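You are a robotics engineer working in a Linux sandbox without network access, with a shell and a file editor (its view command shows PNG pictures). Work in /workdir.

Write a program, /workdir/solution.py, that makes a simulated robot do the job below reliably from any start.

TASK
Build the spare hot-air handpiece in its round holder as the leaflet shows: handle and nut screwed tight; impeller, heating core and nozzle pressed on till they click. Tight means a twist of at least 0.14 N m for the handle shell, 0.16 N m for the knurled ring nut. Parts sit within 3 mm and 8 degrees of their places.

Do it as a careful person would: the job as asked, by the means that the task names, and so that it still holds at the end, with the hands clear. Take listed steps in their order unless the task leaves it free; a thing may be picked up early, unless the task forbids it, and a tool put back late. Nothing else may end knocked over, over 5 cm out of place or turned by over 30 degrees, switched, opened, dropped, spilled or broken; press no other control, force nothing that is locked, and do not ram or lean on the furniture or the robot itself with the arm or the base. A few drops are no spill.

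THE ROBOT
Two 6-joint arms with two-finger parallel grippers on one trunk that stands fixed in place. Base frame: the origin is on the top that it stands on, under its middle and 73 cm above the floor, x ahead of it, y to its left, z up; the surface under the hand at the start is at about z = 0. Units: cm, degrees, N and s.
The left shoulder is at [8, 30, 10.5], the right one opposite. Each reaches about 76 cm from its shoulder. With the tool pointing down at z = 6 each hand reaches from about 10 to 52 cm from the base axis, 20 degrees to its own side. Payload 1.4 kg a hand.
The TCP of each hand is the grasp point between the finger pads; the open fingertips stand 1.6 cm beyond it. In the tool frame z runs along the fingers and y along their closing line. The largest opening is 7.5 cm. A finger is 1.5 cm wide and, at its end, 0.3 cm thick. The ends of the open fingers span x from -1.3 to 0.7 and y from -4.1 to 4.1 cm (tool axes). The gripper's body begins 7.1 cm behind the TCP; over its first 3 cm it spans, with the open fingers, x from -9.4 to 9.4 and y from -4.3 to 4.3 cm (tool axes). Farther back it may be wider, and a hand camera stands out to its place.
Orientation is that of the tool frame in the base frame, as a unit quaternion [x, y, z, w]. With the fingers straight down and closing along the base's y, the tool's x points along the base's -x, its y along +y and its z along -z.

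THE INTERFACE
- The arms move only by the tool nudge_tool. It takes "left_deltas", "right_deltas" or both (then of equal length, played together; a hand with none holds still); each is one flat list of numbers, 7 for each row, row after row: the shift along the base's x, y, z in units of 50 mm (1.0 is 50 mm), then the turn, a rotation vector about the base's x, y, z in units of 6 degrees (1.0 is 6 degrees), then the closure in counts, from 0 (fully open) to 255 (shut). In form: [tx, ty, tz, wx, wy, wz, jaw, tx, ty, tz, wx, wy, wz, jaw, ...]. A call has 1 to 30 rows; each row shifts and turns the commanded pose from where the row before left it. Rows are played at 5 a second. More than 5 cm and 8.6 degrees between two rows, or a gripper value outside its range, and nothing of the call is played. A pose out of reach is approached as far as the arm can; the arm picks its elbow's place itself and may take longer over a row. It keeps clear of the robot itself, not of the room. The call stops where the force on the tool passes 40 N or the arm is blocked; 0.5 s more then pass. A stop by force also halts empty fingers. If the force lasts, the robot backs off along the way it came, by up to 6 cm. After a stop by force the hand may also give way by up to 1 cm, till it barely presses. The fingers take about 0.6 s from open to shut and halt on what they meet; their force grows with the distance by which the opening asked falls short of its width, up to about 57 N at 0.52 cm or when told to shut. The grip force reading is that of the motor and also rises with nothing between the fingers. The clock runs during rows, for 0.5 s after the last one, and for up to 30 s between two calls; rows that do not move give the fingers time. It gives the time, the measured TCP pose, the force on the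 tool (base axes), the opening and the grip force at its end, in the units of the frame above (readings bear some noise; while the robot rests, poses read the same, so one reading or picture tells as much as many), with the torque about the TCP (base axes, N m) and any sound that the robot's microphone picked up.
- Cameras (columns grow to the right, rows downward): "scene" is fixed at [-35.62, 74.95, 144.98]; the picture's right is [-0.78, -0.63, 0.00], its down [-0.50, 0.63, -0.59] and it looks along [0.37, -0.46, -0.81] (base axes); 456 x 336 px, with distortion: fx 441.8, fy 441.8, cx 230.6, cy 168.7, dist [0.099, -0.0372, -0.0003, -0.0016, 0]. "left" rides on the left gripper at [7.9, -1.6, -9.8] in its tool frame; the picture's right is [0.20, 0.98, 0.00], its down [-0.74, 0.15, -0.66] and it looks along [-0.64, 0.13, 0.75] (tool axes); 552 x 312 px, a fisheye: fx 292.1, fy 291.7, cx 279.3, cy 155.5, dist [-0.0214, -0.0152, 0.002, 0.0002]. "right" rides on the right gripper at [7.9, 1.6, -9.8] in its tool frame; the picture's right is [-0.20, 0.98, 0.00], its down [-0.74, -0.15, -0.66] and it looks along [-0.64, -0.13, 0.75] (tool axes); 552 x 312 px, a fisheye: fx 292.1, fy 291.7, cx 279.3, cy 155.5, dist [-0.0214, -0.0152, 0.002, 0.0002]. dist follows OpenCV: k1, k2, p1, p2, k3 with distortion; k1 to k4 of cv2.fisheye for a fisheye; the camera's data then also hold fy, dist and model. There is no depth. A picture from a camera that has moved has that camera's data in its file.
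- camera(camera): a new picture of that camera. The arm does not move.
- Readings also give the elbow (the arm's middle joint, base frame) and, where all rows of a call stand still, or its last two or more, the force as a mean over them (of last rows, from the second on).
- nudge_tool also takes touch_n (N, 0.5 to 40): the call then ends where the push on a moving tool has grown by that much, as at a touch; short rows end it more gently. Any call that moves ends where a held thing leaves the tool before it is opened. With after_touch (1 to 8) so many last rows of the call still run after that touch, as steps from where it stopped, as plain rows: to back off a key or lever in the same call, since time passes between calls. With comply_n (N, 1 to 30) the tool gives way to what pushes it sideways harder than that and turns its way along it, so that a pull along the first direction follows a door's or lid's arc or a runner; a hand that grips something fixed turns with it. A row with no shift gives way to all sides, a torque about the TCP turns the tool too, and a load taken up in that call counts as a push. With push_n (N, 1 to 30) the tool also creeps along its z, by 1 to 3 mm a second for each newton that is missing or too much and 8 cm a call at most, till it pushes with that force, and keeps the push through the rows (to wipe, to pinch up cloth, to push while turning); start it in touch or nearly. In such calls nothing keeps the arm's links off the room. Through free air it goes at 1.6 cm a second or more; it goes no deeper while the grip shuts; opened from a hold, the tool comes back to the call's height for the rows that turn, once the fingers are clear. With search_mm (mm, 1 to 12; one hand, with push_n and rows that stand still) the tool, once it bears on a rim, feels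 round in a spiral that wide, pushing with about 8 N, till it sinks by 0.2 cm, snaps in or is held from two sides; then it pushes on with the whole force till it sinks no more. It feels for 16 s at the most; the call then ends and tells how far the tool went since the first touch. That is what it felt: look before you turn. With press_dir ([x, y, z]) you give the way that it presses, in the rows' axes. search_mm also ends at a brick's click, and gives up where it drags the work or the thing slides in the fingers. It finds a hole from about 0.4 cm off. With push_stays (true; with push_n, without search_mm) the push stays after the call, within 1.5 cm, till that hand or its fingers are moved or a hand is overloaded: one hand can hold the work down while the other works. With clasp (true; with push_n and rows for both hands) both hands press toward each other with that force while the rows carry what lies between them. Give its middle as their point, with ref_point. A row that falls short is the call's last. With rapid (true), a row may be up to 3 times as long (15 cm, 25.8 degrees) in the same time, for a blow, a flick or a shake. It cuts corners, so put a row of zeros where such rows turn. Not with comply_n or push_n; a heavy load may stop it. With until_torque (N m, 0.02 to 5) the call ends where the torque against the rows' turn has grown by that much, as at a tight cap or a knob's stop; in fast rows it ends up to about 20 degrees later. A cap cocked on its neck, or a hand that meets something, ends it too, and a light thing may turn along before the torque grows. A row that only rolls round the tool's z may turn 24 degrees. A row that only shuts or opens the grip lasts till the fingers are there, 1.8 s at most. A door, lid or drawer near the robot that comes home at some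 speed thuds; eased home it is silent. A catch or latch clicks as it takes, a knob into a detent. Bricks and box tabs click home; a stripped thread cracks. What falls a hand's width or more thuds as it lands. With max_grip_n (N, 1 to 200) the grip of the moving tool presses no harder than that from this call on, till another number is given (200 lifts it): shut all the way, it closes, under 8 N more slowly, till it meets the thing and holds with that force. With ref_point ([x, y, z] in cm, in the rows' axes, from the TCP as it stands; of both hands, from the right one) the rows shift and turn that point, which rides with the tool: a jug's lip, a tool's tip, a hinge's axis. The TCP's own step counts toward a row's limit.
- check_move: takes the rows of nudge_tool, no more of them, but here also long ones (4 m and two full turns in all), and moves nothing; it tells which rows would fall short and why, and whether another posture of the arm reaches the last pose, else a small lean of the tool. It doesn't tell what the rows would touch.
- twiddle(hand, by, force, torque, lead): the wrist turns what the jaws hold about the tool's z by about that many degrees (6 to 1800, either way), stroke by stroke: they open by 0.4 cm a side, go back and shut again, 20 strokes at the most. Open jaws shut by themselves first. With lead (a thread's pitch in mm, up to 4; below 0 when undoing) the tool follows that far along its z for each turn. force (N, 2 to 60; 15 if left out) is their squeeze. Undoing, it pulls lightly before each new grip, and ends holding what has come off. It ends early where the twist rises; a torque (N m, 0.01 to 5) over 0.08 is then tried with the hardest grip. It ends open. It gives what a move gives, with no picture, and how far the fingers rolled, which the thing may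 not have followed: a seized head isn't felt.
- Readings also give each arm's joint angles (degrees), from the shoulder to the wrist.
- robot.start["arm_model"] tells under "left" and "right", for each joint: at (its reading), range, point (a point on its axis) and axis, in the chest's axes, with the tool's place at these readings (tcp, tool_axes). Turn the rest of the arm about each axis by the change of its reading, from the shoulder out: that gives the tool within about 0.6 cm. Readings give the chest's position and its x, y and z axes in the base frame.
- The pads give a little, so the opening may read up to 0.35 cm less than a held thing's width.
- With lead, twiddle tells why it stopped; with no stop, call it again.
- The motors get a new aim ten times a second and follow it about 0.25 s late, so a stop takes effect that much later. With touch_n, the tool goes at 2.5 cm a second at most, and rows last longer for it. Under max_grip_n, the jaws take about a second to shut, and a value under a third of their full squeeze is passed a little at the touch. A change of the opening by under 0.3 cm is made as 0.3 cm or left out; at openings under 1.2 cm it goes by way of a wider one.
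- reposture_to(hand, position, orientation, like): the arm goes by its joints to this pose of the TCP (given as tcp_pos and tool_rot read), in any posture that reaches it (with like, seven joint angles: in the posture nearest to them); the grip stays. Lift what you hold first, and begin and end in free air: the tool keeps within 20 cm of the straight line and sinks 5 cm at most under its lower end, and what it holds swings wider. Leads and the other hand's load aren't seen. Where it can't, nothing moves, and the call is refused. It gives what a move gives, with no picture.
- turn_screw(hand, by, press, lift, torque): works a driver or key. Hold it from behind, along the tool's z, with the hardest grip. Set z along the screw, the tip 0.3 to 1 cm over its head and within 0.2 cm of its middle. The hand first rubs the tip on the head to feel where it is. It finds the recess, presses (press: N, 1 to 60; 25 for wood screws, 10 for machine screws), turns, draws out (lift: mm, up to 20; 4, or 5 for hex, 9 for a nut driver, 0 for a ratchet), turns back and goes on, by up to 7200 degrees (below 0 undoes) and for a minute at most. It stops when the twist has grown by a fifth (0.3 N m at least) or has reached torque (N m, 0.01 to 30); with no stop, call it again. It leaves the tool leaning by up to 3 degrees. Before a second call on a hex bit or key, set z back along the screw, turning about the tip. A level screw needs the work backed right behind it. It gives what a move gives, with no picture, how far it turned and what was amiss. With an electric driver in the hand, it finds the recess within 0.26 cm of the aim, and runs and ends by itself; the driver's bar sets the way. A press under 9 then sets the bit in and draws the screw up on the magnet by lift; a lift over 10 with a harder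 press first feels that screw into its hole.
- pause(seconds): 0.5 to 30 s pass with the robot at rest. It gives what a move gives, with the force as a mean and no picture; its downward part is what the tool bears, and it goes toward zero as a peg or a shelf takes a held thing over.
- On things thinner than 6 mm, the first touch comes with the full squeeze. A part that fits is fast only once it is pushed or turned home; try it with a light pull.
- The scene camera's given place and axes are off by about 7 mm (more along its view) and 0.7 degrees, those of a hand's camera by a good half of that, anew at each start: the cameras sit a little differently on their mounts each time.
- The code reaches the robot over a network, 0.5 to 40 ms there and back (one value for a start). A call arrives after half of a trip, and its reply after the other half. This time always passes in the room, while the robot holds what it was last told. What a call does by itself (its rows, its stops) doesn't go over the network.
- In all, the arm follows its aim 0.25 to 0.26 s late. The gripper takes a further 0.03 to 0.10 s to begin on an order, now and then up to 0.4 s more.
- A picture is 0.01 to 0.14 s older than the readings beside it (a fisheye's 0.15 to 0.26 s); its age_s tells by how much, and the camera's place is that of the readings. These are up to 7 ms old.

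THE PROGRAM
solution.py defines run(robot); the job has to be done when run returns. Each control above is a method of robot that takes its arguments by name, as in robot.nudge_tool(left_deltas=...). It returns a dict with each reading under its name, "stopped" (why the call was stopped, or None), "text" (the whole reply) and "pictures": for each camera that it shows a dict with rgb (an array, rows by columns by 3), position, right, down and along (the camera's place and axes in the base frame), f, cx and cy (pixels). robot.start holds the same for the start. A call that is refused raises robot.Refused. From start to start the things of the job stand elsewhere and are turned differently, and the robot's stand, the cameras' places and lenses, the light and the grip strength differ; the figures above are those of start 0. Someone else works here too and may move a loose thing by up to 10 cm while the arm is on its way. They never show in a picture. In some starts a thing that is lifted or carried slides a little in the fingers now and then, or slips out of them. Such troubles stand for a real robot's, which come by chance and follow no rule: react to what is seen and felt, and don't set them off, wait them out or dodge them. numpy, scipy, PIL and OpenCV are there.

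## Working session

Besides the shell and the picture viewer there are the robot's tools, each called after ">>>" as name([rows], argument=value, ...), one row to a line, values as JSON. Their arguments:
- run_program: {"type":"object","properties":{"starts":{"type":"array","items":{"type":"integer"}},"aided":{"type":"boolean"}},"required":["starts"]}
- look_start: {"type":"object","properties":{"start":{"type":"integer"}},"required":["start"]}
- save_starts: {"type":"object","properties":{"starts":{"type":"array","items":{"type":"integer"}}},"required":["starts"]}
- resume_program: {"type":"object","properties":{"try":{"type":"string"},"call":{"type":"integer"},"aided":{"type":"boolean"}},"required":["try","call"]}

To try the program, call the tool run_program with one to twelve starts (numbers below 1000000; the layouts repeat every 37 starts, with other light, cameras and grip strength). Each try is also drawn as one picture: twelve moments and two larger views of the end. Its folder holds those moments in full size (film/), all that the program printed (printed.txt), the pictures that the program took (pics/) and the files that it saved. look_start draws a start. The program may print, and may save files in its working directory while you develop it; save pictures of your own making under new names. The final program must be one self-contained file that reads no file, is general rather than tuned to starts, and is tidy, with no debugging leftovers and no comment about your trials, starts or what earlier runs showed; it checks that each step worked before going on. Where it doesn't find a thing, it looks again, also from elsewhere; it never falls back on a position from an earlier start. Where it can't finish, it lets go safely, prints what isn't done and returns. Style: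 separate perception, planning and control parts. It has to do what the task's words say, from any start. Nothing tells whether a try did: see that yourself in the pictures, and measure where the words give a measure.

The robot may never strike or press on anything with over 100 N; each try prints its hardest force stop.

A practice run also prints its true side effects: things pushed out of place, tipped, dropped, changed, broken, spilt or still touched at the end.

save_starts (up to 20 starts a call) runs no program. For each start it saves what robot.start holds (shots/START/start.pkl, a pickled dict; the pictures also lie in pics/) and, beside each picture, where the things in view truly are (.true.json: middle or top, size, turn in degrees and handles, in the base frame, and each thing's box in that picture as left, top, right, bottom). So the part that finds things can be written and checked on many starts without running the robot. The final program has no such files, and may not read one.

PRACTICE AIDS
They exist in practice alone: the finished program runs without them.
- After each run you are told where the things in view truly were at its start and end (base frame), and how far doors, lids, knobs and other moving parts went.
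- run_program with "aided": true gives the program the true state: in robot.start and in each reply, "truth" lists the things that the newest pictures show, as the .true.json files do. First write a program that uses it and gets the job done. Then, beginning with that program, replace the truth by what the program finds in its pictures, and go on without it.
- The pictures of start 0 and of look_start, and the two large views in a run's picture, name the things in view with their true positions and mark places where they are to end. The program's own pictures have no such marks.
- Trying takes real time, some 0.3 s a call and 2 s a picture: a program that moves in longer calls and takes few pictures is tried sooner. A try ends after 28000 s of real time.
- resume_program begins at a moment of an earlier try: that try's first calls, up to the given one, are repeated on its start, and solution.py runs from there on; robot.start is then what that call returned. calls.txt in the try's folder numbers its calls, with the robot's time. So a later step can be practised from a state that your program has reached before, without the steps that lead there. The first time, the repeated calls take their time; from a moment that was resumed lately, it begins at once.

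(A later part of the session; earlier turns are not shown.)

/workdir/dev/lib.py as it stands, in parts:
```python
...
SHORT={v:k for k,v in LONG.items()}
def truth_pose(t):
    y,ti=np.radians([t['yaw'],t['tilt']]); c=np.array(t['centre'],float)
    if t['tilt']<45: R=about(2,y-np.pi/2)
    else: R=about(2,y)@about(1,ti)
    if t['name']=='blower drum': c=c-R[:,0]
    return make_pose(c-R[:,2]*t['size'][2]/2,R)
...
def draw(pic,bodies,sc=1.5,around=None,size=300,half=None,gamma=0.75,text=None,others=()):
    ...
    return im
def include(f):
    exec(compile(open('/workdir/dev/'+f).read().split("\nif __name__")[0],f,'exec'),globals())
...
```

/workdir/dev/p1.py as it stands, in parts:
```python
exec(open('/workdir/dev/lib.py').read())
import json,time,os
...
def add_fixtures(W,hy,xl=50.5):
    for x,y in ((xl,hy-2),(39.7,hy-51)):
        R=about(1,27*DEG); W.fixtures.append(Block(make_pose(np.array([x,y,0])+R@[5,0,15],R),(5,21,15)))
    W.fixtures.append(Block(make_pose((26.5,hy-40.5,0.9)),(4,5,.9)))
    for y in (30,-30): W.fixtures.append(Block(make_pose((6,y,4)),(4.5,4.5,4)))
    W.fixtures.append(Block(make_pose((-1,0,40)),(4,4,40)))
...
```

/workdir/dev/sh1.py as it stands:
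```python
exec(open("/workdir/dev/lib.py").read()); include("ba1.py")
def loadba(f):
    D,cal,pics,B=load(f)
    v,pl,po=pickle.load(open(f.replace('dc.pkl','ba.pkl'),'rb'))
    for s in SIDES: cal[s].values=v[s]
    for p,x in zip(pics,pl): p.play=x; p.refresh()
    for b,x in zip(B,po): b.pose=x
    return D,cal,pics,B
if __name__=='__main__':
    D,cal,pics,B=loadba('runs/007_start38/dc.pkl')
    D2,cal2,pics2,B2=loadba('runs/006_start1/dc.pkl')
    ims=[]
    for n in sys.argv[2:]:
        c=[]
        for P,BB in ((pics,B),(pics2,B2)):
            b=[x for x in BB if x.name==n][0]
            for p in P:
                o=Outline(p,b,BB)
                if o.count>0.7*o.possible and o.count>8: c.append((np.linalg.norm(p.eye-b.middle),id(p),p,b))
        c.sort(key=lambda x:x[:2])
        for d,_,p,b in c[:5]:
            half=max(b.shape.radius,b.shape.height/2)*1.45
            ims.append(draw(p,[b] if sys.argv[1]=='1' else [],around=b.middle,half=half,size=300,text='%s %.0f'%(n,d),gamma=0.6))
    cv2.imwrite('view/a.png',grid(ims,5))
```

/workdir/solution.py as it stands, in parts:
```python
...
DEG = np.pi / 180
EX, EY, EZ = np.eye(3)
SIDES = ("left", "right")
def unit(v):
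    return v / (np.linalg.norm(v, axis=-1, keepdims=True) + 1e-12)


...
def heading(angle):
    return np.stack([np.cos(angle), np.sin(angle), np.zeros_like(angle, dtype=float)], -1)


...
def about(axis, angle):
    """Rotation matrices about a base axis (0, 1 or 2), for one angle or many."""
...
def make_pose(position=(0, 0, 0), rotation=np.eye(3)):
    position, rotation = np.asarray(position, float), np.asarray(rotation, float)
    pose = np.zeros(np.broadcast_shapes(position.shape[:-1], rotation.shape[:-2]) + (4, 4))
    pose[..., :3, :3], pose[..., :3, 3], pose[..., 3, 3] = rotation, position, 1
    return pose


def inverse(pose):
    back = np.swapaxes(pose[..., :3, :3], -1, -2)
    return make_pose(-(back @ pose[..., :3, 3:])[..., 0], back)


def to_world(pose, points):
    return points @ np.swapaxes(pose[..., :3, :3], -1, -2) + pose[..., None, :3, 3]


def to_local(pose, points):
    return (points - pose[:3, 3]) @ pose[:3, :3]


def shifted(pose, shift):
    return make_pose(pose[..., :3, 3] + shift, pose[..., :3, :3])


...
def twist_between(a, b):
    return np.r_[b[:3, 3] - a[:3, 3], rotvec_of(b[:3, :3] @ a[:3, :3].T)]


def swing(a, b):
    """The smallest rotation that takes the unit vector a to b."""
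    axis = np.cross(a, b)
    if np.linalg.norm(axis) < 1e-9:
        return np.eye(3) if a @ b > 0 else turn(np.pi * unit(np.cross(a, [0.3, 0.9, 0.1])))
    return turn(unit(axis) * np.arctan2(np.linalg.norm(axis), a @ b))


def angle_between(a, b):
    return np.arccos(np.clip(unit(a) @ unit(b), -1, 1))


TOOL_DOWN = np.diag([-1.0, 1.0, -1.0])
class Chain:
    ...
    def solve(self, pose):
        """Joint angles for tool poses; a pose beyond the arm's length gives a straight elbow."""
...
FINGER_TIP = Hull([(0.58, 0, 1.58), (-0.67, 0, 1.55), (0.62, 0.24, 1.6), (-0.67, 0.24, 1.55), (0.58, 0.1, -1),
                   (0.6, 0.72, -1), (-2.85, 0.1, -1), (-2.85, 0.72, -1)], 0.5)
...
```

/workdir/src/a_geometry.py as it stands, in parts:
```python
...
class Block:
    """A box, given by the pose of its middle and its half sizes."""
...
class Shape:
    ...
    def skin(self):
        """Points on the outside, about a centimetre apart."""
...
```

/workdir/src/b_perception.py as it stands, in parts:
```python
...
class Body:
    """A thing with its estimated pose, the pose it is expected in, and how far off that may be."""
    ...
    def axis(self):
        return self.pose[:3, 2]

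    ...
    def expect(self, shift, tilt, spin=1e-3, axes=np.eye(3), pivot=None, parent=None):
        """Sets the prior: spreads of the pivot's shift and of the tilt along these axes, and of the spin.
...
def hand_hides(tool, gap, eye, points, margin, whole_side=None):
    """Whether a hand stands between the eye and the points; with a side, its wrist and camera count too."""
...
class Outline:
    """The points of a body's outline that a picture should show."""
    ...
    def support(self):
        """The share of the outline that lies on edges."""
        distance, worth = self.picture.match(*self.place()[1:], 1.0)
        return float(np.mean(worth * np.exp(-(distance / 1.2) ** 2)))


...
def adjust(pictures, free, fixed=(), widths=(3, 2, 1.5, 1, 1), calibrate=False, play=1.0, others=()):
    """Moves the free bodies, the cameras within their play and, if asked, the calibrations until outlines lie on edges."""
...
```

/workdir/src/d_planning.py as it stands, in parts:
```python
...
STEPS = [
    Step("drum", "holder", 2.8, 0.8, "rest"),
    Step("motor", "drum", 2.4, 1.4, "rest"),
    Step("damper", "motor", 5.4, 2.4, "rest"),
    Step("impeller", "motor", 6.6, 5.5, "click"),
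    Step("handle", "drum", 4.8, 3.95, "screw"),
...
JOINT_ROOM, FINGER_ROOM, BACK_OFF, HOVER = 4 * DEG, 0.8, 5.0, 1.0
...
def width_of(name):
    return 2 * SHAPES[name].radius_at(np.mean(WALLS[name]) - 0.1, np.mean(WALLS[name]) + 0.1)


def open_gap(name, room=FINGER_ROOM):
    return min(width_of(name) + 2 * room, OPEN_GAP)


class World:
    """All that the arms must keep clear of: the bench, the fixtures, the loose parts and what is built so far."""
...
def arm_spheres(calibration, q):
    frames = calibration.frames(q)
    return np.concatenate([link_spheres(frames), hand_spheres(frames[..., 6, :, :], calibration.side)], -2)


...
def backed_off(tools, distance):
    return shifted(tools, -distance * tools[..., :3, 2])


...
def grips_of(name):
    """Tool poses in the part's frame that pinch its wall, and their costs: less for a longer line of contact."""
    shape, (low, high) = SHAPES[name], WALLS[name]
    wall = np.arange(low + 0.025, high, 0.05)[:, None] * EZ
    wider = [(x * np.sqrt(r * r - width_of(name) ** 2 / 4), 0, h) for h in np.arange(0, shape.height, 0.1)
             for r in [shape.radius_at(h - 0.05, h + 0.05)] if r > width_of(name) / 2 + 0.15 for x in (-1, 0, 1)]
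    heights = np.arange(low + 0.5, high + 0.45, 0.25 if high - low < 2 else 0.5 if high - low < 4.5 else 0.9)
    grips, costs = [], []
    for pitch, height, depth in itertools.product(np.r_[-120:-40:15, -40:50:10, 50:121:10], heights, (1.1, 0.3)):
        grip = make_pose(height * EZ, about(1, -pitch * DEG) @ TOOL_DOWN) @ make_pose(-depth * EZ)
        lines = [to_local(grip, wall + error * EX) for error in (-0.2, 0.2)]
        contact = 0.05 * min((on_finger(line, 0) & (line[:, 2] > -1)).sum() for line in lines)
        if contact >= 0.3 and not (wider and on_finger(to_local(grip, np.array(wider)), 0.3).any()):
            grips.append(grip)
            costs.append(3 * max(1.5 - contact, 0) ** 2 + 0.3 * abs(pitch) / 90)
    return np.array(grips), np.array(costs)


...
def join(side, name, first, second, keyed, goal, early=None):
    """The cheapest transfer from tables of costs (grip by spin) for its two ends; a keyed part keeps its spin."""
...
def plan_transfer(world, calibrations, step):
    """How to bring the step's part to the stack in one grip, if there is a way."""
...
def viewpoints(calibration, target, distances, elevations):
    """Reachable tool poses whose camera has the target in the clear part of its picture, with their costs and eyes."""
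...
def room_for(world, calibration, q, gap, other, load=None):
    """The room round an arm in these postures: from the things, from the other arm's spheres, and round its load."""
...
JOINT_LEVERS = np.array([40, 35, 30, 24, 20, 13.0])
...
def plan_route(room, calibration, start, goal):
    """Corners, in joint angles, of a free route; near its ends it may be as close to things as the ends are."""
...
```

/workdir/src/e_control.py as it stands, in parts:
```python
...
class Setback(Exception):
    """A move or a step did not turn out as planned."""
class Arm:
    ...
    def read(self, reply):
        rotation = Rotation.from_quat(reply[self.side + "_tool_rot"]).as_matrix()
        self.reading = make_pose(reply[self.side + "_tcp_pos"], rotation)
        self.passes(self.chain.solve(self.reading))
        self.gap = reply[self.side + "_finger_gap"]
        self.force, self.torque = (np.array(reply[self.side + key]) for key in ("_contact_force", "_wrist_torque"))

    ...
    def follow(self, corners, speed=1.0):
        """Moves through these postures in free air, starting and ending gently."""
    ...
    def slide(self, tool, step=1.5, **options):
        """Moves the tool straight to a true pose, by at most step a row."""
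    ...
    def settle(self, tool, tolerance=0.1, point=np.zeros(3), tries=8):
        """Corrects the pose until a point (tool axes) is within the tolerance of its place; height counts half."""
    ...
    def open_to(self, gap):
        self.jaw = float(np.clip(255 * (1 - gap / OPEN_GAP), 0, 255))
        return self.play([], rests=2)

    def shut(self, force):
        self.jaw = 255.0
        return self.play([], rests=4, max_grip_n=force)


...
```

```bash
cd /workdir; python3 - <<'EOF'
s=open('src/d_planning.py').read()
a=s.index('    heights = np.arange(low + 0.5'); b=s.index('        lines = [to_local(grip')
s=s[:a]+'''    heights = np.arange(high - 0.6, max(low - 1.0, -0.1), -0.4 if high - low < 3.5 else -0.8)
    grips, costs = [], []
    for pitch, height, depth in itertools.product(np.r_[-120:-40:15, -40:50:10, 50:121:10], heights, (1.25, 0.5)):
        grip = make_pose(rotation=about(1, -pitch * DEG) @ TOOL_DOWN) @ make_pose(-depth * EZ)
        grip = shifted(grip, (height - to_world(grip, FINGER_TIP.corners[:2])[:, 2].min()) * EZ)
'''+s[b:]
s=s.replace('for error in (-0.2, 0.2)]','for error in (-0.15, 0.15)]')
s+='''

def plan_view(world, calibration, q_now, gap, target, others, hands=(), across=None, distances=(17, 21, 26, 31, 37),
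              elevations=(5, 18, 32, 46)):
    """Postures, best first, from which an arm's camera sees the target.

    others are spheres to keep clear of, hands the (tool, opening, side) of a hand that may hide the target,
    and across is a direction that the line of sight should be square to.
    """
    tools, cost, eyes = viewpoints(calibration, target, distances, elevations)
    sight, q = unit(target - eyes), calibration.solve(tools)
    cost = cost + np.linalg.norm(target - eyes, axis=1) / 7 + np.linalg.norm((q - q_now) * JOINT_LEVERS, axis=1) / 100
    if across is not None:
        cost = cost + 7 * (sight @ unit(across)) ** 2
    order = np.argsort(cost)[:1500]
    order = order[room_for(world, calibration, q[order], gap, others) > 3.2][:60]
    ring = target + 1.2 * np.vstack([heading(np.arange(6) * np.pi / 3) + h * EZ for h in (-0.5, 0.5)])
    for i in order:
        hidden = hand_hides(tools[i], gap, eyes[i], ring, 0.1)
        for tool, opening, side in hands:
            hidden |= hand_hides(tool, opening, eyes[i], ring, 0.1, side)
        cost[i] += 6 * hidden.mean()
    return q[order[np.argsort(cost[order])]]


def parked(calibration):
    """The posture of an arm that is not needed: drawn in, high, and turned a little outward."""
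    outward = np.sign(calibration.chain.base[1]) * 20 * DEG
    return calibration.solve(make_pose(calibration.chain.base + 21 * heading(outward) + 20 * EZ,
                                       about(2, outward) @ about(1, -22 * DEG) @ TOOL_DOWN))
'''
open('src/d_planning.py','w').write(s)
EOF
python3 dev/p1.py 1 2>&1 | tail -20
cat > src/f_job.py <<'EOF'


GRIP_FORCE = {"drum": 25, "motor": 25, "damper": 15, "impeller": 40, "handle": 40, "sleeve": 15, "trim": 20, "core": 45,
              "mica": 15, "barrel": 25, "insulator": 15, "nut": 25, "guard": 20, "nozzle": 45}


class Job:
    """The steps of the leaflet, each done by sight and checked."""

    def __init__(self, robot):
        self.rig, self.world = Rig(robot), World()
        self.arms = self.rig.arms

    def note(self, *words):
        pass

    def travel(self, arm, goal):
        other = self.rig.other(arm)
        spheres = arm_spheres(other.calibration, other.q)
        load = None if arm.held is None else to_world(inverse(arm.grip), arm.held.shape.skin())
        corners = plan_route(lambda q: room_for(self.world, arm.calibration, q, arm.gap, spheres, load),
                             arm.calibration, arm.q, goal)
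        if corners is None:
            raise Setback(f"there is no free way for the {arm.side} arm")
        arm.follow(corners)

    def park(self, arm):
        goal = parked(arm.calibration)
        if np.abs(arm.q - goal).max() > 3 * DEG:
            self.travel(arm, goal)

    def take(self, arm, body, grip):
        arm.open_to(open_gap(body.name))
        self.travel(arm, arm.calibration.solve(backed_off(body.pose @ grip, BACK_OFF)))
        picture = self.rig.picture(arm)
        before = body.pose
        body.expect([0.3, 0.3, 0.03], [0.3 * DEG, 0.3 * DEG, 5 * DEG], 5 * DEG if body.name == "drum" else 1e-3)
        adjust([picture], [body], [b for b in self.world.bodies if b is not body], play=1.5)
        self.note("take", body.name, picture, body, twist_between(before, body.pose))
        seen = arm.tool @ inverse(picture.tool) @ body.pose
        tool = seen @ grip
        arm.slide(backed_off(tool, 1.8), touch_n=10)
        arm.settle(backed_off(tool, 1.6), 0.15)
        arm.slide(backed_off(tool, 0.3), 0.5, touch_n=10)
        arm.settle(tool, 0.06)
        arm.shut(GRIP_FORCE[body.name])
        in_hand = inverse(arm.tool) @ seen
        in_hand[:3, :3] = swing(in_hand[:3, 2], unit(in_hand[:3, 2] * (1, 0, 1))) @ in_hand[:3, :3]
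        in_hand[1, 3] = 0
        arm.held, arm.grip = self.world.loose.pop(body.name), inverse(in_hand)
        self.note("gripped", arm.gap, width_of(body.name), twist_between(tool, arm.tool))
        arm.slide(shifted(arm.tool, 3.5 * EZ), 1.0)

    def watch(self, arm, tools, target):
        """Brings the other hand's camera to where it sees the target from the side while the arm works there."""
        watcher = self.rig.other(arm)
        spheres = np.vstack([arm_spheres(arm.calibration, arm.calibration.solve(tool)) for tool in tools])
        eye = (tools[0] @ arm.calibration.mount)[:3, 3]
        views = plan_view(self.world, watcher.calibration, watcher.q, watcher.gap, target, spheres,
                          [(tools[0], arm.gap, arm.side)], (target - eye) * (1, 1, 0))
        self.travel(watcher, views[0])

    def measure(self, arm, step):
        """Finds the held part and the stack in both cameras. Gives the guide's pose as the arm's readings would have it."""
        pictures = [self.rig.picture(arm), self.rig.picture(self.rig.other(arm))]
        own, part, built = pictures[0], arm.held, self.world.built
        part.pose = own.tool @ inverse(arm.grip)
        part.expect([0.15, 0.03, 0.15], [0.7 * DEG, 3 * DEG, 0.7 * DEG], 2 * DEG if part.name == "drum" else 1e-3,
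                    own.tool[:3, :3], own.tool[:3, 3], own)
        adjust(pictures, [part] + list(built.values())[1:], [built["holder"]] + list(self.world.loose.values()), play=2)
        arm.grip = inverse(part.pose) @ own.tool
        self.note("measure", part.name, pictures, part, built[step.guide])
        return arm.tool @ inverse(own.tool) @ built[step.guide].pose

    def aim(self, arm, step, guide, height):
        """The tool pose that has the held part's foot at this height on the guide's axis."""
        now = arm.tool @ inverse(arm.grip)
        rotation = guide[:3, :3] if step.name == "drum" else swing(now[:3, 2], guide[:3, 2]) @ now[:3, :3]
        return make_pose(guide[:3, 3] + guide[:3, 2] * (height - guide[2, 3]) / guide[2, 2], rotation) @ arm.grip

    def bring(self, arm, step, plan):
        hover = self.world.top + HOVER
        tools = [shifted(plan.goal, (h - step.seat) * EZ) @ arm.grip for h in (step.mouth + 0.4, hover, step.seat)]
        self.travel(arm, arm.calibration.solve(tools[1]))
        self.watch(arm, tools + [backed_off(tools[2], BACK_OFF)], self.world.built["holder"].at(step.mouth + 0.2))
        guide = self.measure(arm, step)
        foot = inverse(arm.grip)[:3, 3]
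        arm.settle(self.aim(arm, step, guide, hover - 0.2), 0.1, foot)
        arm.slide(self.aim(arm, step, guide, step.mouth + 0.6), 0.6, touch_n=8)
        arm.settle(self.aim(arm, step, guide, step.mouth + 0.4), 0.06, foot)
        guide = self.measure(arm, step)
        arm.settle(self.aim(arm, step, guide, step.mouth + 0.25), 0.04, foot)
        return guide

    def release(self, arm, room=0.45):
        part = arm.held
        part.pose = arm.tool @ inverse(arm.grip)
        arm.open_to(open_gap(part.name, room))
        arm.held = None
        arm.slide(backed_off(arm.tool, BACK_OFF), 1.0)
        return part
EOF
cat > dev/aid.py <<'EOF'

import pickle, time
np.set_printoptions(precision=2,suppress=True,linewidth=220)
#LIB
LOG=open('log.txt','w')
def log(*a):
    print(*a,file=LOG,flush=True)
def fmt(x):
    if isinstance(x,np.ndarray) and x.shape==(6,): return str(x*np.r_[[10]*3,[1/DEG]*3])
    if isinstance(x,float): return '%.2f'%x
    return str(x)
class Spy:
    def __init__(s,robot): s.r=robot; s.start=robot.start; s.Refused=robot.Refused; s.truth={}; s.n=0; s.upd(robot.start); s.last=robot.start
    def upd(s,r):
        for t in r.get('truth') or []: s.truth[SHORT.get(t['name'],t['name'])]=t
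        s.seen=[SHORT.get(t['name']) for t in r.get('truth') or []]
    def __getattr__(s,k):
        def f(**kw):
            r=getattr(s.r,k)(**kw); s.n+=1; s.upd(r)
            if k!='camera':
                s.last=r
                extra=[l for l in r['text'].split('\n') if not l.startswith(('t:','left_','right_','chest','left joints allow','right joints allow')) and l.strip()]
                if extra or r['stopped']: log('   [call %d %s]'%(s.n,k),{a:b for a,b in kw.items() if 'deltas' not in a},'STOP:',r['stopped'],'|',' / '.join(extra)[:400])
            return r
        return f
NPIC=[0]
def note(self,kind,*w):
    spy=self.rig.robot
    def tr(b):
        t=spy.truth.get(b.name)
        if t is None or b.name not in spy.seen: return b.name+' (no truth)'
        T=truth_pose(t); m=T[:3,3]+T[:3,2]*b.shape.height/2
        return '%s est %s tilt %.1f err %s mm tilt_true %s'%(b.name,b.foot,angle_between(b.axis,EZ)/DEG,(b.middle-m)*10,t['tilt'])
    head='%d t=%.0f %s'%(spy.n,spy.last['t'],kind)
    if kind=='take':
        n,p,b,tw=w; log(head,tr(b),'moved',fmt(tw),'play',fmt(p.play),'sup %.2f'%Outline(p,b).support())
        cv2.imwrite('v%03d_take_%s.jpg'%(spy.n,n),draw(p,[b],around=b.middle,half=b.shape.reach*1.5,size=400))
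    elif kind=='measure':
        n,ps,b,g=w; log(head,tr(b),'|',tr(g),'| rel',to_local(g.pose,b.foot)*10,'ang %.1f'%(angle_between(b.axis,g.axis)/DEG),'play',fmt(ps[0].play),fmt(ps[1].play))
        B=[b]+[x for x in self.world.built.values() if x is not b]
        cv2.imwrite('v%03d_meas_%s.jpg'%(spy.n,n),np.hstack([draw(p,bb,around=b.foot,half=4.5,size=400) for p in ps for bb in (B,[])]))
    else: log(head,*[fmt(x) for x in w])
Job.note=note
def fixtures(W,hy,xl=50.5):
    for x,y in ((xl,hy-2),(39.7,hy-51)):
        R=about(1,27*DEG); W.fixtures.append(Block(make_pose(np.array([x,y,0])+R@[5,0,15],R),(5,21,15)))
    W.fixtures.append(Block(make_pose((26.5,hy-40.5,0.9)),(4,5,.9)))
    for y in (30,-30): W.fixtures.append(Block(make_pose((6,y,4)),(4.5,4.5,4)))
    W.fixtures.append(Block(make_pose((-1,0,40)),(4,4,40)))
def save_state(job,name):
    st=dict(loose={n:b.pose for n,b in job.world.loose.items()},built={n:b.pose for n,b in job.world.built.items()},
      arms={s:(a.calibration.values,a.jaw,a.slack,a.held and a.held.name,a.grip) for s,a in job.arms.items()},fix=[(f.pose,f.half) for f in job.world.fixtures])
    pickle.dump(st,open('state_%s.pkl'%name,'wb')); log('== state',name,'call',job.rig.robot.n)
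def load_state(job,st):
    job.world.loose={n:Body(n,np.array(p)) for n,p in st['loose'].items()}
    job.world.built={}
    for n,p in st['built'].items(): add_built(job,Body(n,np.array(p)))
    job.world.fixtures=[Block(np.array(p),h) for p,h in st['fix']]
    for s,(v,jaw,slack,held,grip) in st['arms'].items():
        a=job.arms[s]; a.calibration.values=np.array(v); a.jaw=jaw; a.slack=np.array(slack)
        if held: a.grip=np.array(grip); a.held=Body(held,a.tool@inverse(a.grip))
def add_built(job,b):
    job.world.built[b.name]=b
    if b.name!='holder':
        step=[s for s in STEPS if s.name==b.name][0]
        b.expect([.04,.04,.05],(1.5 if b.name in('drum','motor') else 0.5)*DEG,parent=job.world.built[step.guide])
EOF
cat > dev/mk.py <<'EOF'
# usage: mk.py main.py [state.pkl]  -> builds solution.py for development
import sys,glob,pickle,numpy as np
src=''.join(open(f).read() for f in sorted(glob.glob('/workdir/src/[a-f]_*.py')))
lib=open('/workdir/dev/lib.py').read(); lib=lib[lib.index('LONG='):lib.index('def include')]
aid=open('/workdir/dev/aid.py').read().replace('#LIB',lib)
def plain(x):
    if isinstance(x,np.ndarray): return x.tolist()
    if isinstance(x,dict): return {k:plain(v) for k,v in x.items()}
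    if isinstance(x,(list,tuple)): return [plain(v) for v in x]
    if isinstance(x,np.generic): return x.item()
    return x
st='STATE=%r\n'%(plain(pickle.load(open(sys.argv[2],'rb'))) if len(sys.argv)>2 else None)
open('/workdir/solution.py','w').write(src+aid+st+open(sys.argv[1]).read())
EOF
python3 - <<'EOF'
exec(open('/workdir/dev/lib.py').read()); include('sh1.py'); include('p1.py')
D,cal,pics,B=loadba('runs/006_start1/dc.pkl'); W=World(); add_fixtures(W,4.0,51.0)
st=dict(loose={b.name:b.pose for b in B[:-1]},built={'holder':make_pose((33.01,3.99,0),about(2,np.pi))},arms={s:(cal[s].values,0,np.zeros(6),None,None) for s in SIDES},fix=[(f.pose,f.half) for f in W.fixtures])
pickle.dump(st,open('dev/s1.pkl','wb'))
EOF
cat > dev/m1.py <<'EOF'
def height(arm): return (arm.tool@inverse(arm.grip))[2,3]
def probe(job,arm,step,guide,to,dz=0.3,fmax=10):
    h=height(arm)
    while h>to:
        h=max(h-dz,to); now=arm.tool; aim=job.aim(arm,step,guide,height(arm)-dz)
        r=arm.slide(aim,rests=3)
        foot=(arm.tool@inverse(arm.grip))
        log('    want %.2f foot z %.2f lat %s F %s T %s gap %.2f'%(h,foot[2,3],to_local(guide,foot[:3,3])[:2]*10,arm.force,arm.torque,arm.gap))
        if abs(arm.force[2])>fmax or r['stopped'] or foot[2,3]<to+0.05: break
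        h=max(h,to+1e-3)
def check(job,arm,name):
    ps=[job.rig.picture(arm),job.rig.picture(job.rig.other(arm))]; b=job.world.built[name]
    adjust(ps,list(job.world.built.values())[1:],[job.world.built['holder']]+list(job.world.loose.values()),play=2)
    job.note('measure',name+'_done',ps,b,job.world.built[[s.guide for s in STEPS if s.name==name][0]])
def run(robot):
    job=Job(Spy(robot)); load_state(job,STATE)
    for step in STEPS[:4]:
        if step.name in job.world.built: continue
        plan=plan_transfer(job.world,job.rig.calibrations,step); arm=job.arms[plan.side]; log('PLAN',step.name,plan.cost,plan.side,plan.early)
        job.park(job.rig.other(arm))
        job.take(arm,job.world.loose[step.name],plan.grip)
        guide=job.bring(arm,step,plan)
        save_state(job,'over_'+step.name)
        if step.finish=='click': probe(job,arm,step,guide,step.seat-0.8,0.15,32)
        else: probe(job,arm,step,guide,step.seat+plan.early-0.3*(plan.early==0))
        b=job.release(arm)
        g=job.world.built[step.guide]; b.pose=make_pose(g.at(step.seat-g.foot[2]),swing(b.axis,g.axis)@b.pose[:3,:3]); add_built(job,b)
        check(job,arm,step.name)
        save_state(job,step.name)
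EOF
python3 dev/mk.py dev/m1.py dev/s1.pkl; python3 -c "import solution"; rm -f log.txt
```

```text
1 hy 4 t34 dru:2.0l b10 h3.8 e0.3 | mot:2.3l b10 h4.2 e0.3 | dam:3.9l b10 h3.5 e1.0 | imp:1.4r b20 h2.1 | han:1.6r b90 h9.7 | sle:0.5l b40 h4.4 | tri:3.9l b20 h2.3 | cor:0.9l b80 h4.1 | mic:0.4l b50 h4.3 | bar:0.3l b60 h6.5 | ins:10.8r b-40 h1.8 | nut:1.2l b40 h2.2 | gua:1.1l b40 h2.6 | noz:1.1r b100 h0.2
```

>>> run_program(starts=[1], aided=true)

```text
start 1: the program ran to its end; ended at 272 s after 231 calls; force stops 1, the hardest at 40 N; side effects: none; picture: runs/012_start1/film.png
truly, at the start (base frame, cm): blower drum middle [22.8, -4.5, 2.0], turned -167.0 degrees; blower motor middle [20.3, 18.9, 2.6], turned 133.0 degrees; yellow damper ring middle [35.9, 35.8, 1.4], turned -161.0 degrees; blue grip sleeve middle [39.1, 26.5, 2.5], turned 19.0 degrees; red trim ring middle [46.1, 10.6, 0.6], turned -169.0 degrees; mica sleeve middle [28.7, 11.5, 2.5], turned 84.0 degrees; steel barrel middle [34.4, -15.0, 3.7], turned -25.0 degrees; orange insulating ring middle [34.9, -7.2, 0.4], turned -152.0 degrees; perforated heat guard middle [12.8, -12.2, 1.6], turned 102.0 degrees; white impeller middle [40.9, -7.0, 0.7], turned -80.0 degrees; handle shell middle [20.6, 8.2, 2.3], turned -29.0 degrees; ceramic heating core middle [40.9, 13.0, 0.9], turned 89.0 degrees; knurled ring nut middle [42.1, -16.1, 1.4], turned 54.0 degrees; brass nozzle middle [20.9, -18.0, 1.1], turned 23.0 degrees; scrap tray middle [26.5, -36.5, 0.9], turned -90.0 degrees; leaflet middle [49.4, -47.0, 13.3], turned -90.0 degrees
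truly, at the end (base frame, cm): blower drum middle [31.9, 3.9, 2.8], turned -90.0 degrees; blower motor middle [32.9, 4.0, 3.8], turned 153.0 degrees; yellow damper ring middle [32.9, 3.9, 3.6], turned 158.0 degrees; blue grip sleeve middle [39.1, 26.5, 2.5], turned 19.0 degrees; red trim ring middle [46.1, 10.6, 0.6], turned -169.0 degrees; mica sleeve middle [28.7, 11.5, 2.5], turned 84.0 degrees; steel barrel middle [34.4, -15.0, 3.7], turned -25.0 degrees; orange insulating ring middle [34.9, -7.2, 0.4], turned -152.0 degrees; perforated heat guard middle [12.8, -12.2, 1.6], turned 102.0 degrees; white impeller middle [32.9, 4.0, 6.0], turned -57.0 degrees; handle shell middle [20.6, 8.2, 2.3], turned -29.0 degrees; ceramic heating core middle [40.9, 13.0, 0.9], turned 89.0 degrees; knurled ring nut middle [42.1, -16.1, 1.4], turned 54.0 degrees; brass nozzle middle [20.9, -18.0, 1.1], turned 23.0 degrees; leaflet middle [61.1, 2.4, 13.3], turned -87.0 degrees; scrap tray middle [26.5, -36.5, 0.9], turned -90.0 degrees
```

```bash
cd /workdir; cat runs/012_start1/log.txt | cut -c1-330; ls runs/012_start1; python3 - <<'EOF'
exec(open('/workdir/dev/lib.py').read())
f=sorted(glob.glob('runs/012_start1/v*meas*.jpg'))
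cv2.imwrite('view/a.png',cv2.resize(np.vstack([cv2.imread(x) for x in f[1::3]+f[-1:]]),None,fx=.8,fy=.8,interpolation=cv2.INTER_AREA))
EOF
```

```text
PLAN drum 1.998002206848635 left 0.3
4 t=12 take drum est [23.07 -5.52  0.02] tilt 0.2 err [ 0.51 -0.5   0.24] mm tilt_true 0 moved [0.14 0.43 0.13 0.14 0.19 0.83] play [ 1.    0.2  -0.13  0.01 -0.02  0.23] sup 0.54
14 t=23 gripped 5.29 5.28 [ 0.11 -0.64  0.25 -0.12 -0.19  0.4 ]
19 t=31 measure drum est [33.03  3.84  4.2 ] tilt 0.4 err [0.22 0.58 0.01] mm tilt_true 1 | holder (no truth) | rel [-0.24  1.52 42.01] ang 0.4 play [ 0.17  0.02 -0.9  -0.06 -0.16 -0.09] [ 0.59 -1.01 -0.11  0.07 -0.18 -0.13]
32 t=39 measure drum est [32.94  3.99  3.12] tilt 0.3 err [ 0.43 -0.22  0.23] mm tilt_true 0 | holder (no truth) | rel [ 0.74  0.02 31.23] ang 0.3 play [ 0.28  0.29 -0.54 -0.03 -0.04  0.04] [-0.3  -0.58 -0.34  0.12 -0.16  0.08]
== state over_drum call 37
    want 2.68 foot z 2.82 lat [-0.21  0.23] F [ 0.  -1.5 -0.2] T [ 0.02 -0.03  0.01] gap 5.29
    want 2.38 foot z 2.63 lat [-0.44 -0.38] F [ 0.  -0.1  0.6] T [0.   0.04 0.01] gap 5.29
    want 2.08 foot z 2.25 lat [-0.45 -1.27] F [0.4 0.1 0.1] T [ 0.01 -0.01  0.02] gap 5.29
    want 1.78 foot z 2.06 lat [-0.75 -0.95] F [0.1 0.6 0.3] T [-0.01  0.01  0.02] gap 5.29
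    want 1.48 foot z 1.79 lat [-0.97 -0.56] F [-0.7  0.2 -0.3] T [0.04 0.   0.  ] gap 5.29
    want 1.18 foot z 1.45 lat [-0.03  0.45] F [ 0.4  0.8 -0.5] T [0.01 0.03 0.  ] gap 5.29
    want 1.10 foot z 1.31 lat [0.14 0.35] F [-0.5 -0.3 -0.1] T [-0.03  0.01  0.  ] gap 5.29
    want 1.10 foot z 0.90 lat [0.69 0.73] F [0.8 0.2 1.2] T [0.03 0.02 0.02] gap 5.29
49 t=56 measure drum est [32.96  3.97  0.78] tilt 0.9 err [ 0.92  0.78 -0.16] mm tilt_true 0 | holder (no truth) | rel [0.45 0.25 7.84] ang 0.9 play [ 0.66  0.54 -1.87 -0.17 -0.18  0.  ] [-0.37 -0.86 -0.4   0.07 -0.14  0.08]
== state drum call 49
PLAN motor 2.272247233140055 left 0.3
53 t=68 take motor est [20.35 18.87  0.02] tilt 0.2 err [ 0.59 -0.29  0.24] mm tilt_true 0 moved [ 0.31 -0.38  0.09 -0.07  0.24  0.  ] play [ 0.95 -0.99 -0.16 -0.05 -0.2  -0.05] sup 0.45
   [call 59 nudge_tool] {} STOP: None | left hand out of reach, approached as far as the arm can: row 1 (row 1: the arm would meet the robot's body; short by 0.6 cm and 0.0 degrees)
   [call 60 nudge_tool] {} STOP: None | left hand out of reach, approached as far as the arm can: row 1 (row 1: the arm would meet the robot's body; short by 0.7 cm and 0.0 degrees)
   [call 61 nudge_tool] {} STOP: None | left hand out of reach, approached as far as the arm can: row 1 (row 1: the arm would meet the robot's body; short by 0.5 cm and 0.0 degrees)
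   [call 62 nudge_tool] {} STOP: None | left hand out of reach, approached as far as the arm can: row 1 (row 1: the arm would meet the robot's body; short by 0.7 cm and 0.0 degrees)
   [call 63 nudge_tool] {} STOP: None | left hand out of reach, approached as far as the arm can: row 1 (row 1: the arm would meet the robot's body; short by 0.6 cm and 0.0 degrees)
   [call 64 nudge_tool] {} STOP: None | left hand out of reach, approached as far as the arm can: row 1 (row 1: the arm would meet the robot's body; short by 0.7 cm and 0.0 degrees)
   [call 65 nudge_tool] {} STOP: None | left hand out of reach, approached as far as the arm can: row 1 (row 1: the arm would meet the robot's body; short by 0.6 cm and 0.0 degrees)
   [call 66 nudge_tool] {} STOP: None | left hand out of reach, approached as far as the arm can: row 1 (row 1: the arm would meet the robot's body; short by 0.6 cm and 0.0 degrees)
67 t=81 gripped 2.26 2.40 [ 1.33 -0.41  4.11 -0.38 -0.2   0.15]
72 t=89 measure motor est [33.19  3.75  6.12] tilt 1.8 err [ 0.12 -0.17  0.18] mm tilt_true 1 | drum est [32.95  3.94  0.79] tilt 0.4 err [ 0.64  0.4  -0.08] mm tilt_true 0 | rel [-2.01  1.97 53.29] ang 2.1 play [-0.33  0.16 -0.42 -0.11 -0.09 -0.03] [-0.56 -1.3   0.41 -0.    0.29 -0.45]
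84 t=97 measure motor est [32.96  3.87  2.74] tilt 0.2 err [-0.32 -0.34  0.37] mm tilt_true 1 | drum est [32.98  3.95  0.78] tilt 0.8 err [ 0.53  0.45 -0.17] mm tilt_true 0 | rel [-0.05  0.78 19.54] ang 1.0 play [-0.5   0.17 -0.7   0.07 -0.12 -0.07] [-0.02 -1.12  0.2   0.04 -0.07  0.04]
== state over_motor call 87
    want 2.33 foot z 2.44 lat [-0.53  0.73] F [ 0.7 -0.3 -1.3] T [-0.02  0.01 -0.03] gap 2.26
    want 2.03 foot z 2.34 lat [-0.35  0.44] F [-0.2  0.5 -1.6] T [-0.01  0.01  0.01] gap 2.26
    want 1.73 foot z 2.19 lat [-0.3   0.36] F [ 0.3 -1.1 -0.2] T [ 0.02  0.02 -0.01] gap 2.26
    want 1.70 foot z 1.84 lat [ 0.35 -0.19] F [-0.1  0.9 -1. ] T [-0.01 -0.02 -0.03] gap 2.26
    want 1.70 foot z 1.68 lat [-0.23  0.31] F [ 1.4 -0.4 -0.5] T [0.01 0.05 0.03] gap 2.26
96 t=109 measure motor est [32.98  3.9   1.33] tilt 1.2 err [-0.49  0.46  1.25] mm tilt_true 0 | drum est [32.99  3.92  0.79] tilt 1.0 err [ 0.6   0.39 -0.14] mm tilt_true 0 | rel [-0.02  0.21  5.39] ang 0.4 play [-0.01  0.39 -1.88 -0.05 -0.05  0.11] [-0.05 -1.04  0.11  0.05 -0.07  0.05]
== state motor call 96
PLAN damper 3.7331539044435926 left 1.0
100 t=120 take damper est [35.92 35.95  0.  ] tilt 0.3 err [0.1  1.52 0.02] mm tilt_true 0 moved [-0.09  0.79  0.07  0.09 -0.32  0.  ] play [-0.57 -1.43  0.88 -0.03  0.21 -0.24] sup 0.65
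109 t=130 gripped 4.21 4.20 [ 0.09 -0.48  0.13 -0.02  0.03 -0.16]
114 t=139 measure damper est [33.16  4.04  8.03] tilt 1.4 err [ 0.4   0.63 -0.7 ] mm tilt_true 0 | motor est [32.97  3.97  1.31] tilt 0.6 err [-0.4   0.95  1.05] mm tilt_true 0 | rel [ 1.13 -1.88 67.24] ang 0.9 play [ 0.34  0.29 -0.19  0.02 -0.02 -0.05] [ 0.75 -1.23  0.26  0.1  -0.05 -0.22]
125 t=146 measure damper est [32.96  3.94  5.76] tilt 1.2 err [ 0.41  0.61 -0.45] mm tilt_true 1 | motor est [32.96  3.98  1.45] tilt 0.4 err [-0.27  0.66  2.46] mm tilt_true 0 | rel [-0.32  0.11 43.1 ] ang 1.6 play [-0.16 -0.14 -0.42 -0.09 -0.09 -0.11] [ 0.32 -0.74  0.28  0.04 -0.06  0.04]
== state over_damper call 129
    want 5.41 foot z 5.39 lat [0.16 0.05] F [0.1 0.2 0.8] T [0.   0.01 0.  ] gap 4.19
    want 5.11 foot z 5.03 lat [0.19 0.13] F [-1.3  1.   0. ] T [-0.01  0.01 -0.03] gap 4.19
    want 4.81 foot z 4.88 lat [ 0.05 -0.43] F [-1.5  0.5 -0.2] T [ 0.01  0.04 -0.02] gap 4.19
    want 4.51 foot z 4.29 lat [ 0.13 -0.21] F [-0.4  0.5 -0.5] T [ 0.01 -0.01 -0.02] gap 4.19
    want 4.21 foot z 4.07 lat [-0.05 -0.41] F [0.3 0.1 0. ] T [ 0.04  0.05 -0.01] gap 4.19
    want 3.91 foot z 3.95 lat [-0.05 -0.27] F [-1.2 -0.5  0.3] T [ 0.02 -0.01 -0.02] gap 4.19
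    want 3.61 foot z 3.53 lat [-0.03 -0.24] F [0.  1.1 0.9] T [0.03 0.04 0.  ] gap 4.19
    want 3.40 foot z 3.26 lat [ 0.12 -0.09] F [0.5 0.3 1. ] T [-0.02  0.03  0.01] gap 4.19
141 t=162 measure damper est [32.94  3.98  2.34] tilt 1.9 err [-0.88  0.19  1.4 ] mm tilt_true 0 | motor est [32.98  3.95  1.4 ] tilt 1.7 err [-0.66  0.09  1.98] mm tilt_true 0 | rel [-0.02  0.27  9.43] ang 0.2 play [ 0.22 -0.01 -2.18  0.04 -0.01  0.05] [ 0.06 -0.35  0.18  0.07 -0.12  0.08]
== state damper call 141
PLAN impeller 1.4438703807714226 right 0.0
145 t=171 take impeller est [40.97 -6.98 -0.01] tilt 0.1 err [ 0.7   0.22 -0.12] mm tilt_true 0 moved [ 0.23  0.03 -0.05  0.   -0.05 -0.  ] play [-0.35 -1.   -0.23  0.16  0.24 -0.09] sup 0.84
157 t=183 gripped 3.79 3.92 [-1.03 -0.5  -1.68  0.06  0.02 -0.28]
162 t=189 measure impeller est [33.27  3.87  8.12] tilt 0.7 err [0.6  0.68 0.17] mm tilt_true 0 | motor est [32.99  3.96  1.34] tilt 1.6 err [-0.67 -0.88  1.39] mm tilt_true 0 | rel [ 2.45 -3.52 67.69] ang 0.9 play [ 0.3  -0.75  0.28 -0.16  0.19 -0.12] [-0.87  0.5  -0.98 -0.25 -0.15  0.29]
169 t=193 measure impeller est [32.81  3.93  7.09] tilt 1.8 err [ 0.94  0.24 -0.12] mm tilt_true 1 | motor est [33.01  3.97  1.32] tilt 1.9 err [-0.65 -0.84  1.23] mm tilt_true 0 | rel [ 0.51  0.68 57.67] ang 0.3 play [-0.06 -0.21  0.28 -0.07  0.05 -0.02] [-0.47  0.73 -1.63 -0.22 -0.36  0.19]
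== state over_impeller call 170
    want 6.72 foot z 6.37 lat [-0.3   0.22] F [-0.3  0.4  2. ] T [0.02 0.   0.02] gap 3.79
    want 6.57 foot z 6.36 lat [-0.33 -0.19] F [0.5 0.8 0.5] T [-0.01  0.02 -0.02] gap 3.79
    want 6.42 foot z 6.28 lat [ 0.46 -1.21] F [0.6 0.9 0.5] T [-0.02  0.   -0.03] gap 3.79
    want 6.27 foot z 6.15 lat [ 0.86 -1.48] F [ 0.5  0.2 -0.2] T [-0.02 -0.01  0.  ] gap 3.79
    want 6.12 foot z 6.13 lat [ 1.17 -1.12] F [0.6 0.2 0.5] T [ 0.01  0.03 -0.05] gap 3.79
    want 5.97 foot z 6.12 lat [ 0.25 -0.24] F [ 0.2 -0.9 -0.5] T [ 0.   -0.05  0.02] gap 3.79
    want 5.82 foot z 5.91 lat [-0.22  0.46] F [ 0.  -1.  -0.2] T [ 0.04 -0.02  0.  ] gap 3.79
    want 5.67 foot z 5.91 lat [-0.01  0.43] F [-0.9 -0.4  0.4] T [0.   0.01 0.01] gap 3.79
    want 5.52 foot z 5.72 lat [-0.18  0.41] F [0.8 0.9 0.7] T [-0.03  0.01  0.02] gap 3.79
    want 5.37 foot z 5.61 lat [-0.21  0.48] F [ 0.1 -0.7 -0.5] T [-0.03 -0.01  0.03] gap 3.79
    want 5.22 foot z 5.40 lat [ 0.03 -0.47] F [ 0.1 -0.4  3.1] T [-0.03  0.03 -0.01] gap 3.79
    want 5.07 foot z 5.40 lat [ 0.73 -0.55] F [-0.2  0.6  2. ] T [-0.01  0.03  0.04] gap 3.79
    want 4.92 foot z 5.39 lat [ 0.92 -0.16] F [0.1 0.6 1.5] T [-0.05  0.02  0.  ] gap 3.79
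    want 4.77 foot z 5.35 lat [0.85 0.06] F [-2.1 -2.2  2.2] T [-0.05 -0.02 -0.01] gap 3.79
    want 4.70 foot z 5.37 lat [ 1.27 -0.07] F [-0.9 -0.7  1.5] T [ 0.01  0.   -0.01] gap 3.79
    want 4.70 foot z 5.36 lat [1.06 0.  ] F [0.1 0.  2.2] T [-0.05  0.02 -0.02] gap 3.79
    want 4.70 foot z 5.33 lat [1.1  0.16] F [-1.1 -0.7  2.5] T [-0.05  0.   -0.04] gap 3.79
    want 4.70 foot z 5.34 lat [1.2  0.15] F [-1.2 -0.5  3.9] T [-0.05 -0.03 -0.01] gap 3.79
    want 4.70 foot z 5.33 lat [0.81 0.18] F [-0.2 -0.6  3.9] T [-0.03 -0.05  0.01] gap 3.79
    want 4.70 foot z 5.33 lat [1.15 0.17] F [-0.4 -1.5  4.6] T [-0.02  0.02 -0.01] gap 3.79
    want 4.70 foot z 5.31 lat [0.95 0.21] F [0.6 1.  5.9] T [-0.05  0.03 -0.01] gap 3.79
    want 4.70 foot z 5.31 lat [ 1.17 -0.02] F [-0.3 -0.1  6.1] T [-0.06  0.01 -0.01] gap 3.79
    want 4.70 foot z 5.30 lat [1.31 0.09] F [-1.3 -1.4  6.3] T [-0.06 -0.03 -0.03] gap 3.79
    want 4.70 foot z 5.28 lat [1.14 0.14] F [ 0.  -0.1  7.2] T [-0.06 -0.01 -0.01] gap 3.79
    want 4.70 foot z 5.27 lat [ 0.68 -0.28] F [ 0.6 -1.1  6.8] T [-0.05 -0.02  0.02] gap 3.79
    want 4.70 foot z 5.27 lat [ 1.19 -0.24] F [ 0.5 -0.1  7.5] T [-0.07  0.03  0.04] gap 3.79
    want 4.70 foot z 5.25 lat [ 0.87 -0.2 ] F [ 0.5 -0.4  8.3] T [-0.08  0.07 -0.03] gap 3.79
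    want 4.70 foot z 5.27 lat [ 1.04 -0.68] F [-1.3 -2.   7.5] T [-0.01  0.01 -0.03] gap 3.79
    want 4.70 foot z 5.24 lat [ 0.74 -0.44] F [0.  0.4 9.6] T [-0.07 -0.01 -0.01] gap 3.79
    want 4.70 foot z 5.23 lat [ 0.87 -0.22] F [ 0.8  1.  10.3] T [-0.07  0.01  0.03] gap 3.79
    want 4.70 foot z 5.21 lat [ 1.04 -0.2 ] F [ 0.1 -0.4 10.3] T [-0.09  0.02  0.01] gap 3.79
    want 4.70 foot z 5.21 lat [ 1.01 -0.23] F [-0.3 -1.5 10.2] T [-0.1  -0.01 -0.02] gap 3.79
    want 4.70 foot z 5.20 lat [ 1.71 -0.42] F [-1.  -1.7 10.7] T [-0.07  0.03  0.02] gap 3.79
    want 4.70 foot z 5.19 lat [ 1.86 -0.49] F [ 0.8 -0.1 12.1] T [-0.06  0.02  0.01] gap 3.79
    want 4.70 foot z 5.18 lat [ 1.83 -0.51] F [-0.7  0.9 12.2] T [-0.01  0.02 -0.01] gap 3.79
    want 4.70 foot z 5.17 lat [ 1.67 -0.11] F [-0.3  0.2 13.4] T [-0.02  0.    0.01] gap 3.79
    want 4.70 foot z 5.16 lat [ 1.65 -0.07] F [-0.2 -1.  12.9] T [-0.06  0.   -0.05] gap 3.79
    want 4.70 foot z 5.14 lat [ 2.01 -0.13] F [-1.1 -1.7 11.7] T [-0.05 -0.03  0.03] gap 3.79
    want 4.70 foot z 5.13 lat [ 1.99 -0.01] F [-1.5 -0.8 12.4] T [-0.04 -0.02 -0.03] gap 3.79
    want 4.70 foot z 5.10 lat [ 1.45 -0.01] F [-0.3  0.  13.3] T [-0.01 -0.05  0.  ] gap 3.79
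    want 4.70 foot z 5.10 lat [ 1.9  -0.21] F [-0.2 -2.1 14.3] T [-0.02 -0.05 -0.01] gap 3.79
    want 4.70 foot z 5.09 lat [ 1.87 -0.2 ] F [-0.2 -1.1 14.2] T [ 0.02 -0.05  0.03] gap 3.79
    want 4.70 foot z 5.09 lat [ 2.07 -0.24] F [-1.  -1.3 15.5] T [-0.05 -0.03 -0.03] gap 3.79
    want 4.70 foot z 5.07 lat [ 1.7  -0.22] F [ 0.6 -0.7 15.2] T [-0.01 -0.08 -0.06] gap 3.79
    want 4.70 foot z 5.07 lat [ 1.85 -0.09] F [ 0.3 -0.8 16.5] T [ 0.01 -0.05  0.  ] gap 3.79
   [call 216 nudge_tool] {} STOP: None | heard: snap
    want 4.70 foot z 4.99 lat [0.76 0.03] F [-0.2 -0.4 16.8] T [-0.03 -0.02  0.  ] gap 3.79
    want 4.70 foot z 4.98 lat [0.27 0.02] F [ 0.4  0.6 18.3] T [-0.07  0.01 -0.02] gap 3.79
    want 4.70 foot z 4.97 lat [ 0.41 -0.01] F [-0.3  0.9 18.4] T [-0.1   0.   -0.05] gap 3.79
    want 4.70 foot z 4.96 lat [ 0.34 -0.03] F [ 0.1  0.2 19. ] T [-0.1   0.03 -0.02] gap 3.79
    want 4.70 foot z 4.96 lat [ 0.75 -0.61] F [-0.8 -0.2 18.3] T [-0.08 -0.03  0.  ] gap 3.79
    want 4.70 foot z 4.95 lat [ 1.13 -0.5 ] F [ 0.1 -0.4 18.8] T [-0.12 -0.06  0.  ] gap 3.79
    want 4.70 foot z 4.93 lat [ 0.25 -0.75] F [ 0.4  0.1 20. ] T [-0.09 -0.04 -0.01] gap 3.79
    want 4.70 foot z 4.93 lat [ 0.88 -0.63] F [-1.2 -1.6 20.5] T [-0.06 -0.04  0.01] gap 3.79
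    want 4.70 foot z 4.90 lat [0.86 0.08] F [-1.  -1.3 20.1] T [-0.04 -0.02 -0.02] gap 3.79
    want 4.70 foot z 4.87 lat [0.8  0.25] F [-1.1  0.4 21.6] T [-0.07  0.01 -0.01] gap 3.79
    want 4.70 foot z 4.87 lat [1.37 0.25] F [-0.6 -0.1 20.6] T [-0.05 -0.04  0.01] gap 3.79
    want 4.70 foot z 4.73 lat [ 0.   -0.02] F [-1.  -0.9 22.4] T [-0.11 -0.06 -0.01] gap 3.79
   [call 228 nudge_tool] {} STOP: stopped in row 2 (right hand): the force on the tool passed its limit at 40 N (the readings are from after the stop); the commanded pose is now the measured one | stops so far: 1, the hardest at 40 N / stopped in row 2 (right hand): the force on the tool passed its limit at 40 N (the readings ar
   [call 229 nudge_tool] {} STOP: None | stops so far: 1, the hardest at 40 N
231 t=272 measure impeller est [32.95  3.84  5.36] tilt 0.6 err [ 0.42 -1.68  0.55] mm tilt_true 0 | motor est [33.    3.87  1.2 ] tilt 0.9 err [ 0.87 -1.75 -0.05] mm tilt_true 0 | rel [ 0.15  0.49 41.6 ] ang 0.4 play [ 0.79 -1.2  -0.92 -0.06 -0.02 -0.22] [-0.49  0.14 -1.62 -0.17 -0.39  0.06]
== state impeller call 231
calls.txt
film
film.png
log.txt
pics
printed.txt
solution.py
state_damper.pkl
state_drum.pkl
state_impeller.pkl
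state_motor.pkl
state_over_damper.pkl
state_over_drum.pkl
state_over_impeller.pkl
state_over_motor.pkl
v004_take_drum.jpg
v019_meas_drum.jpg
v032_meas_drum.jpg
v049_meas_drum_done.jpg
v053_take_motor.jpg
v072_meas_motor.jpg
v084_meas_motor.jpg
v096_meas_motor_done.jpg
v100_take_damper.jpg
v114_meas_damper.jpg
v125_meas_damper.jpg
v141_meas_damper_done.jpg
v145_take_impeller.jpg
v162_meas_impeller.jpg
v169_meas_impeller.jpg
v231_meas_impeller_done.jpg
```

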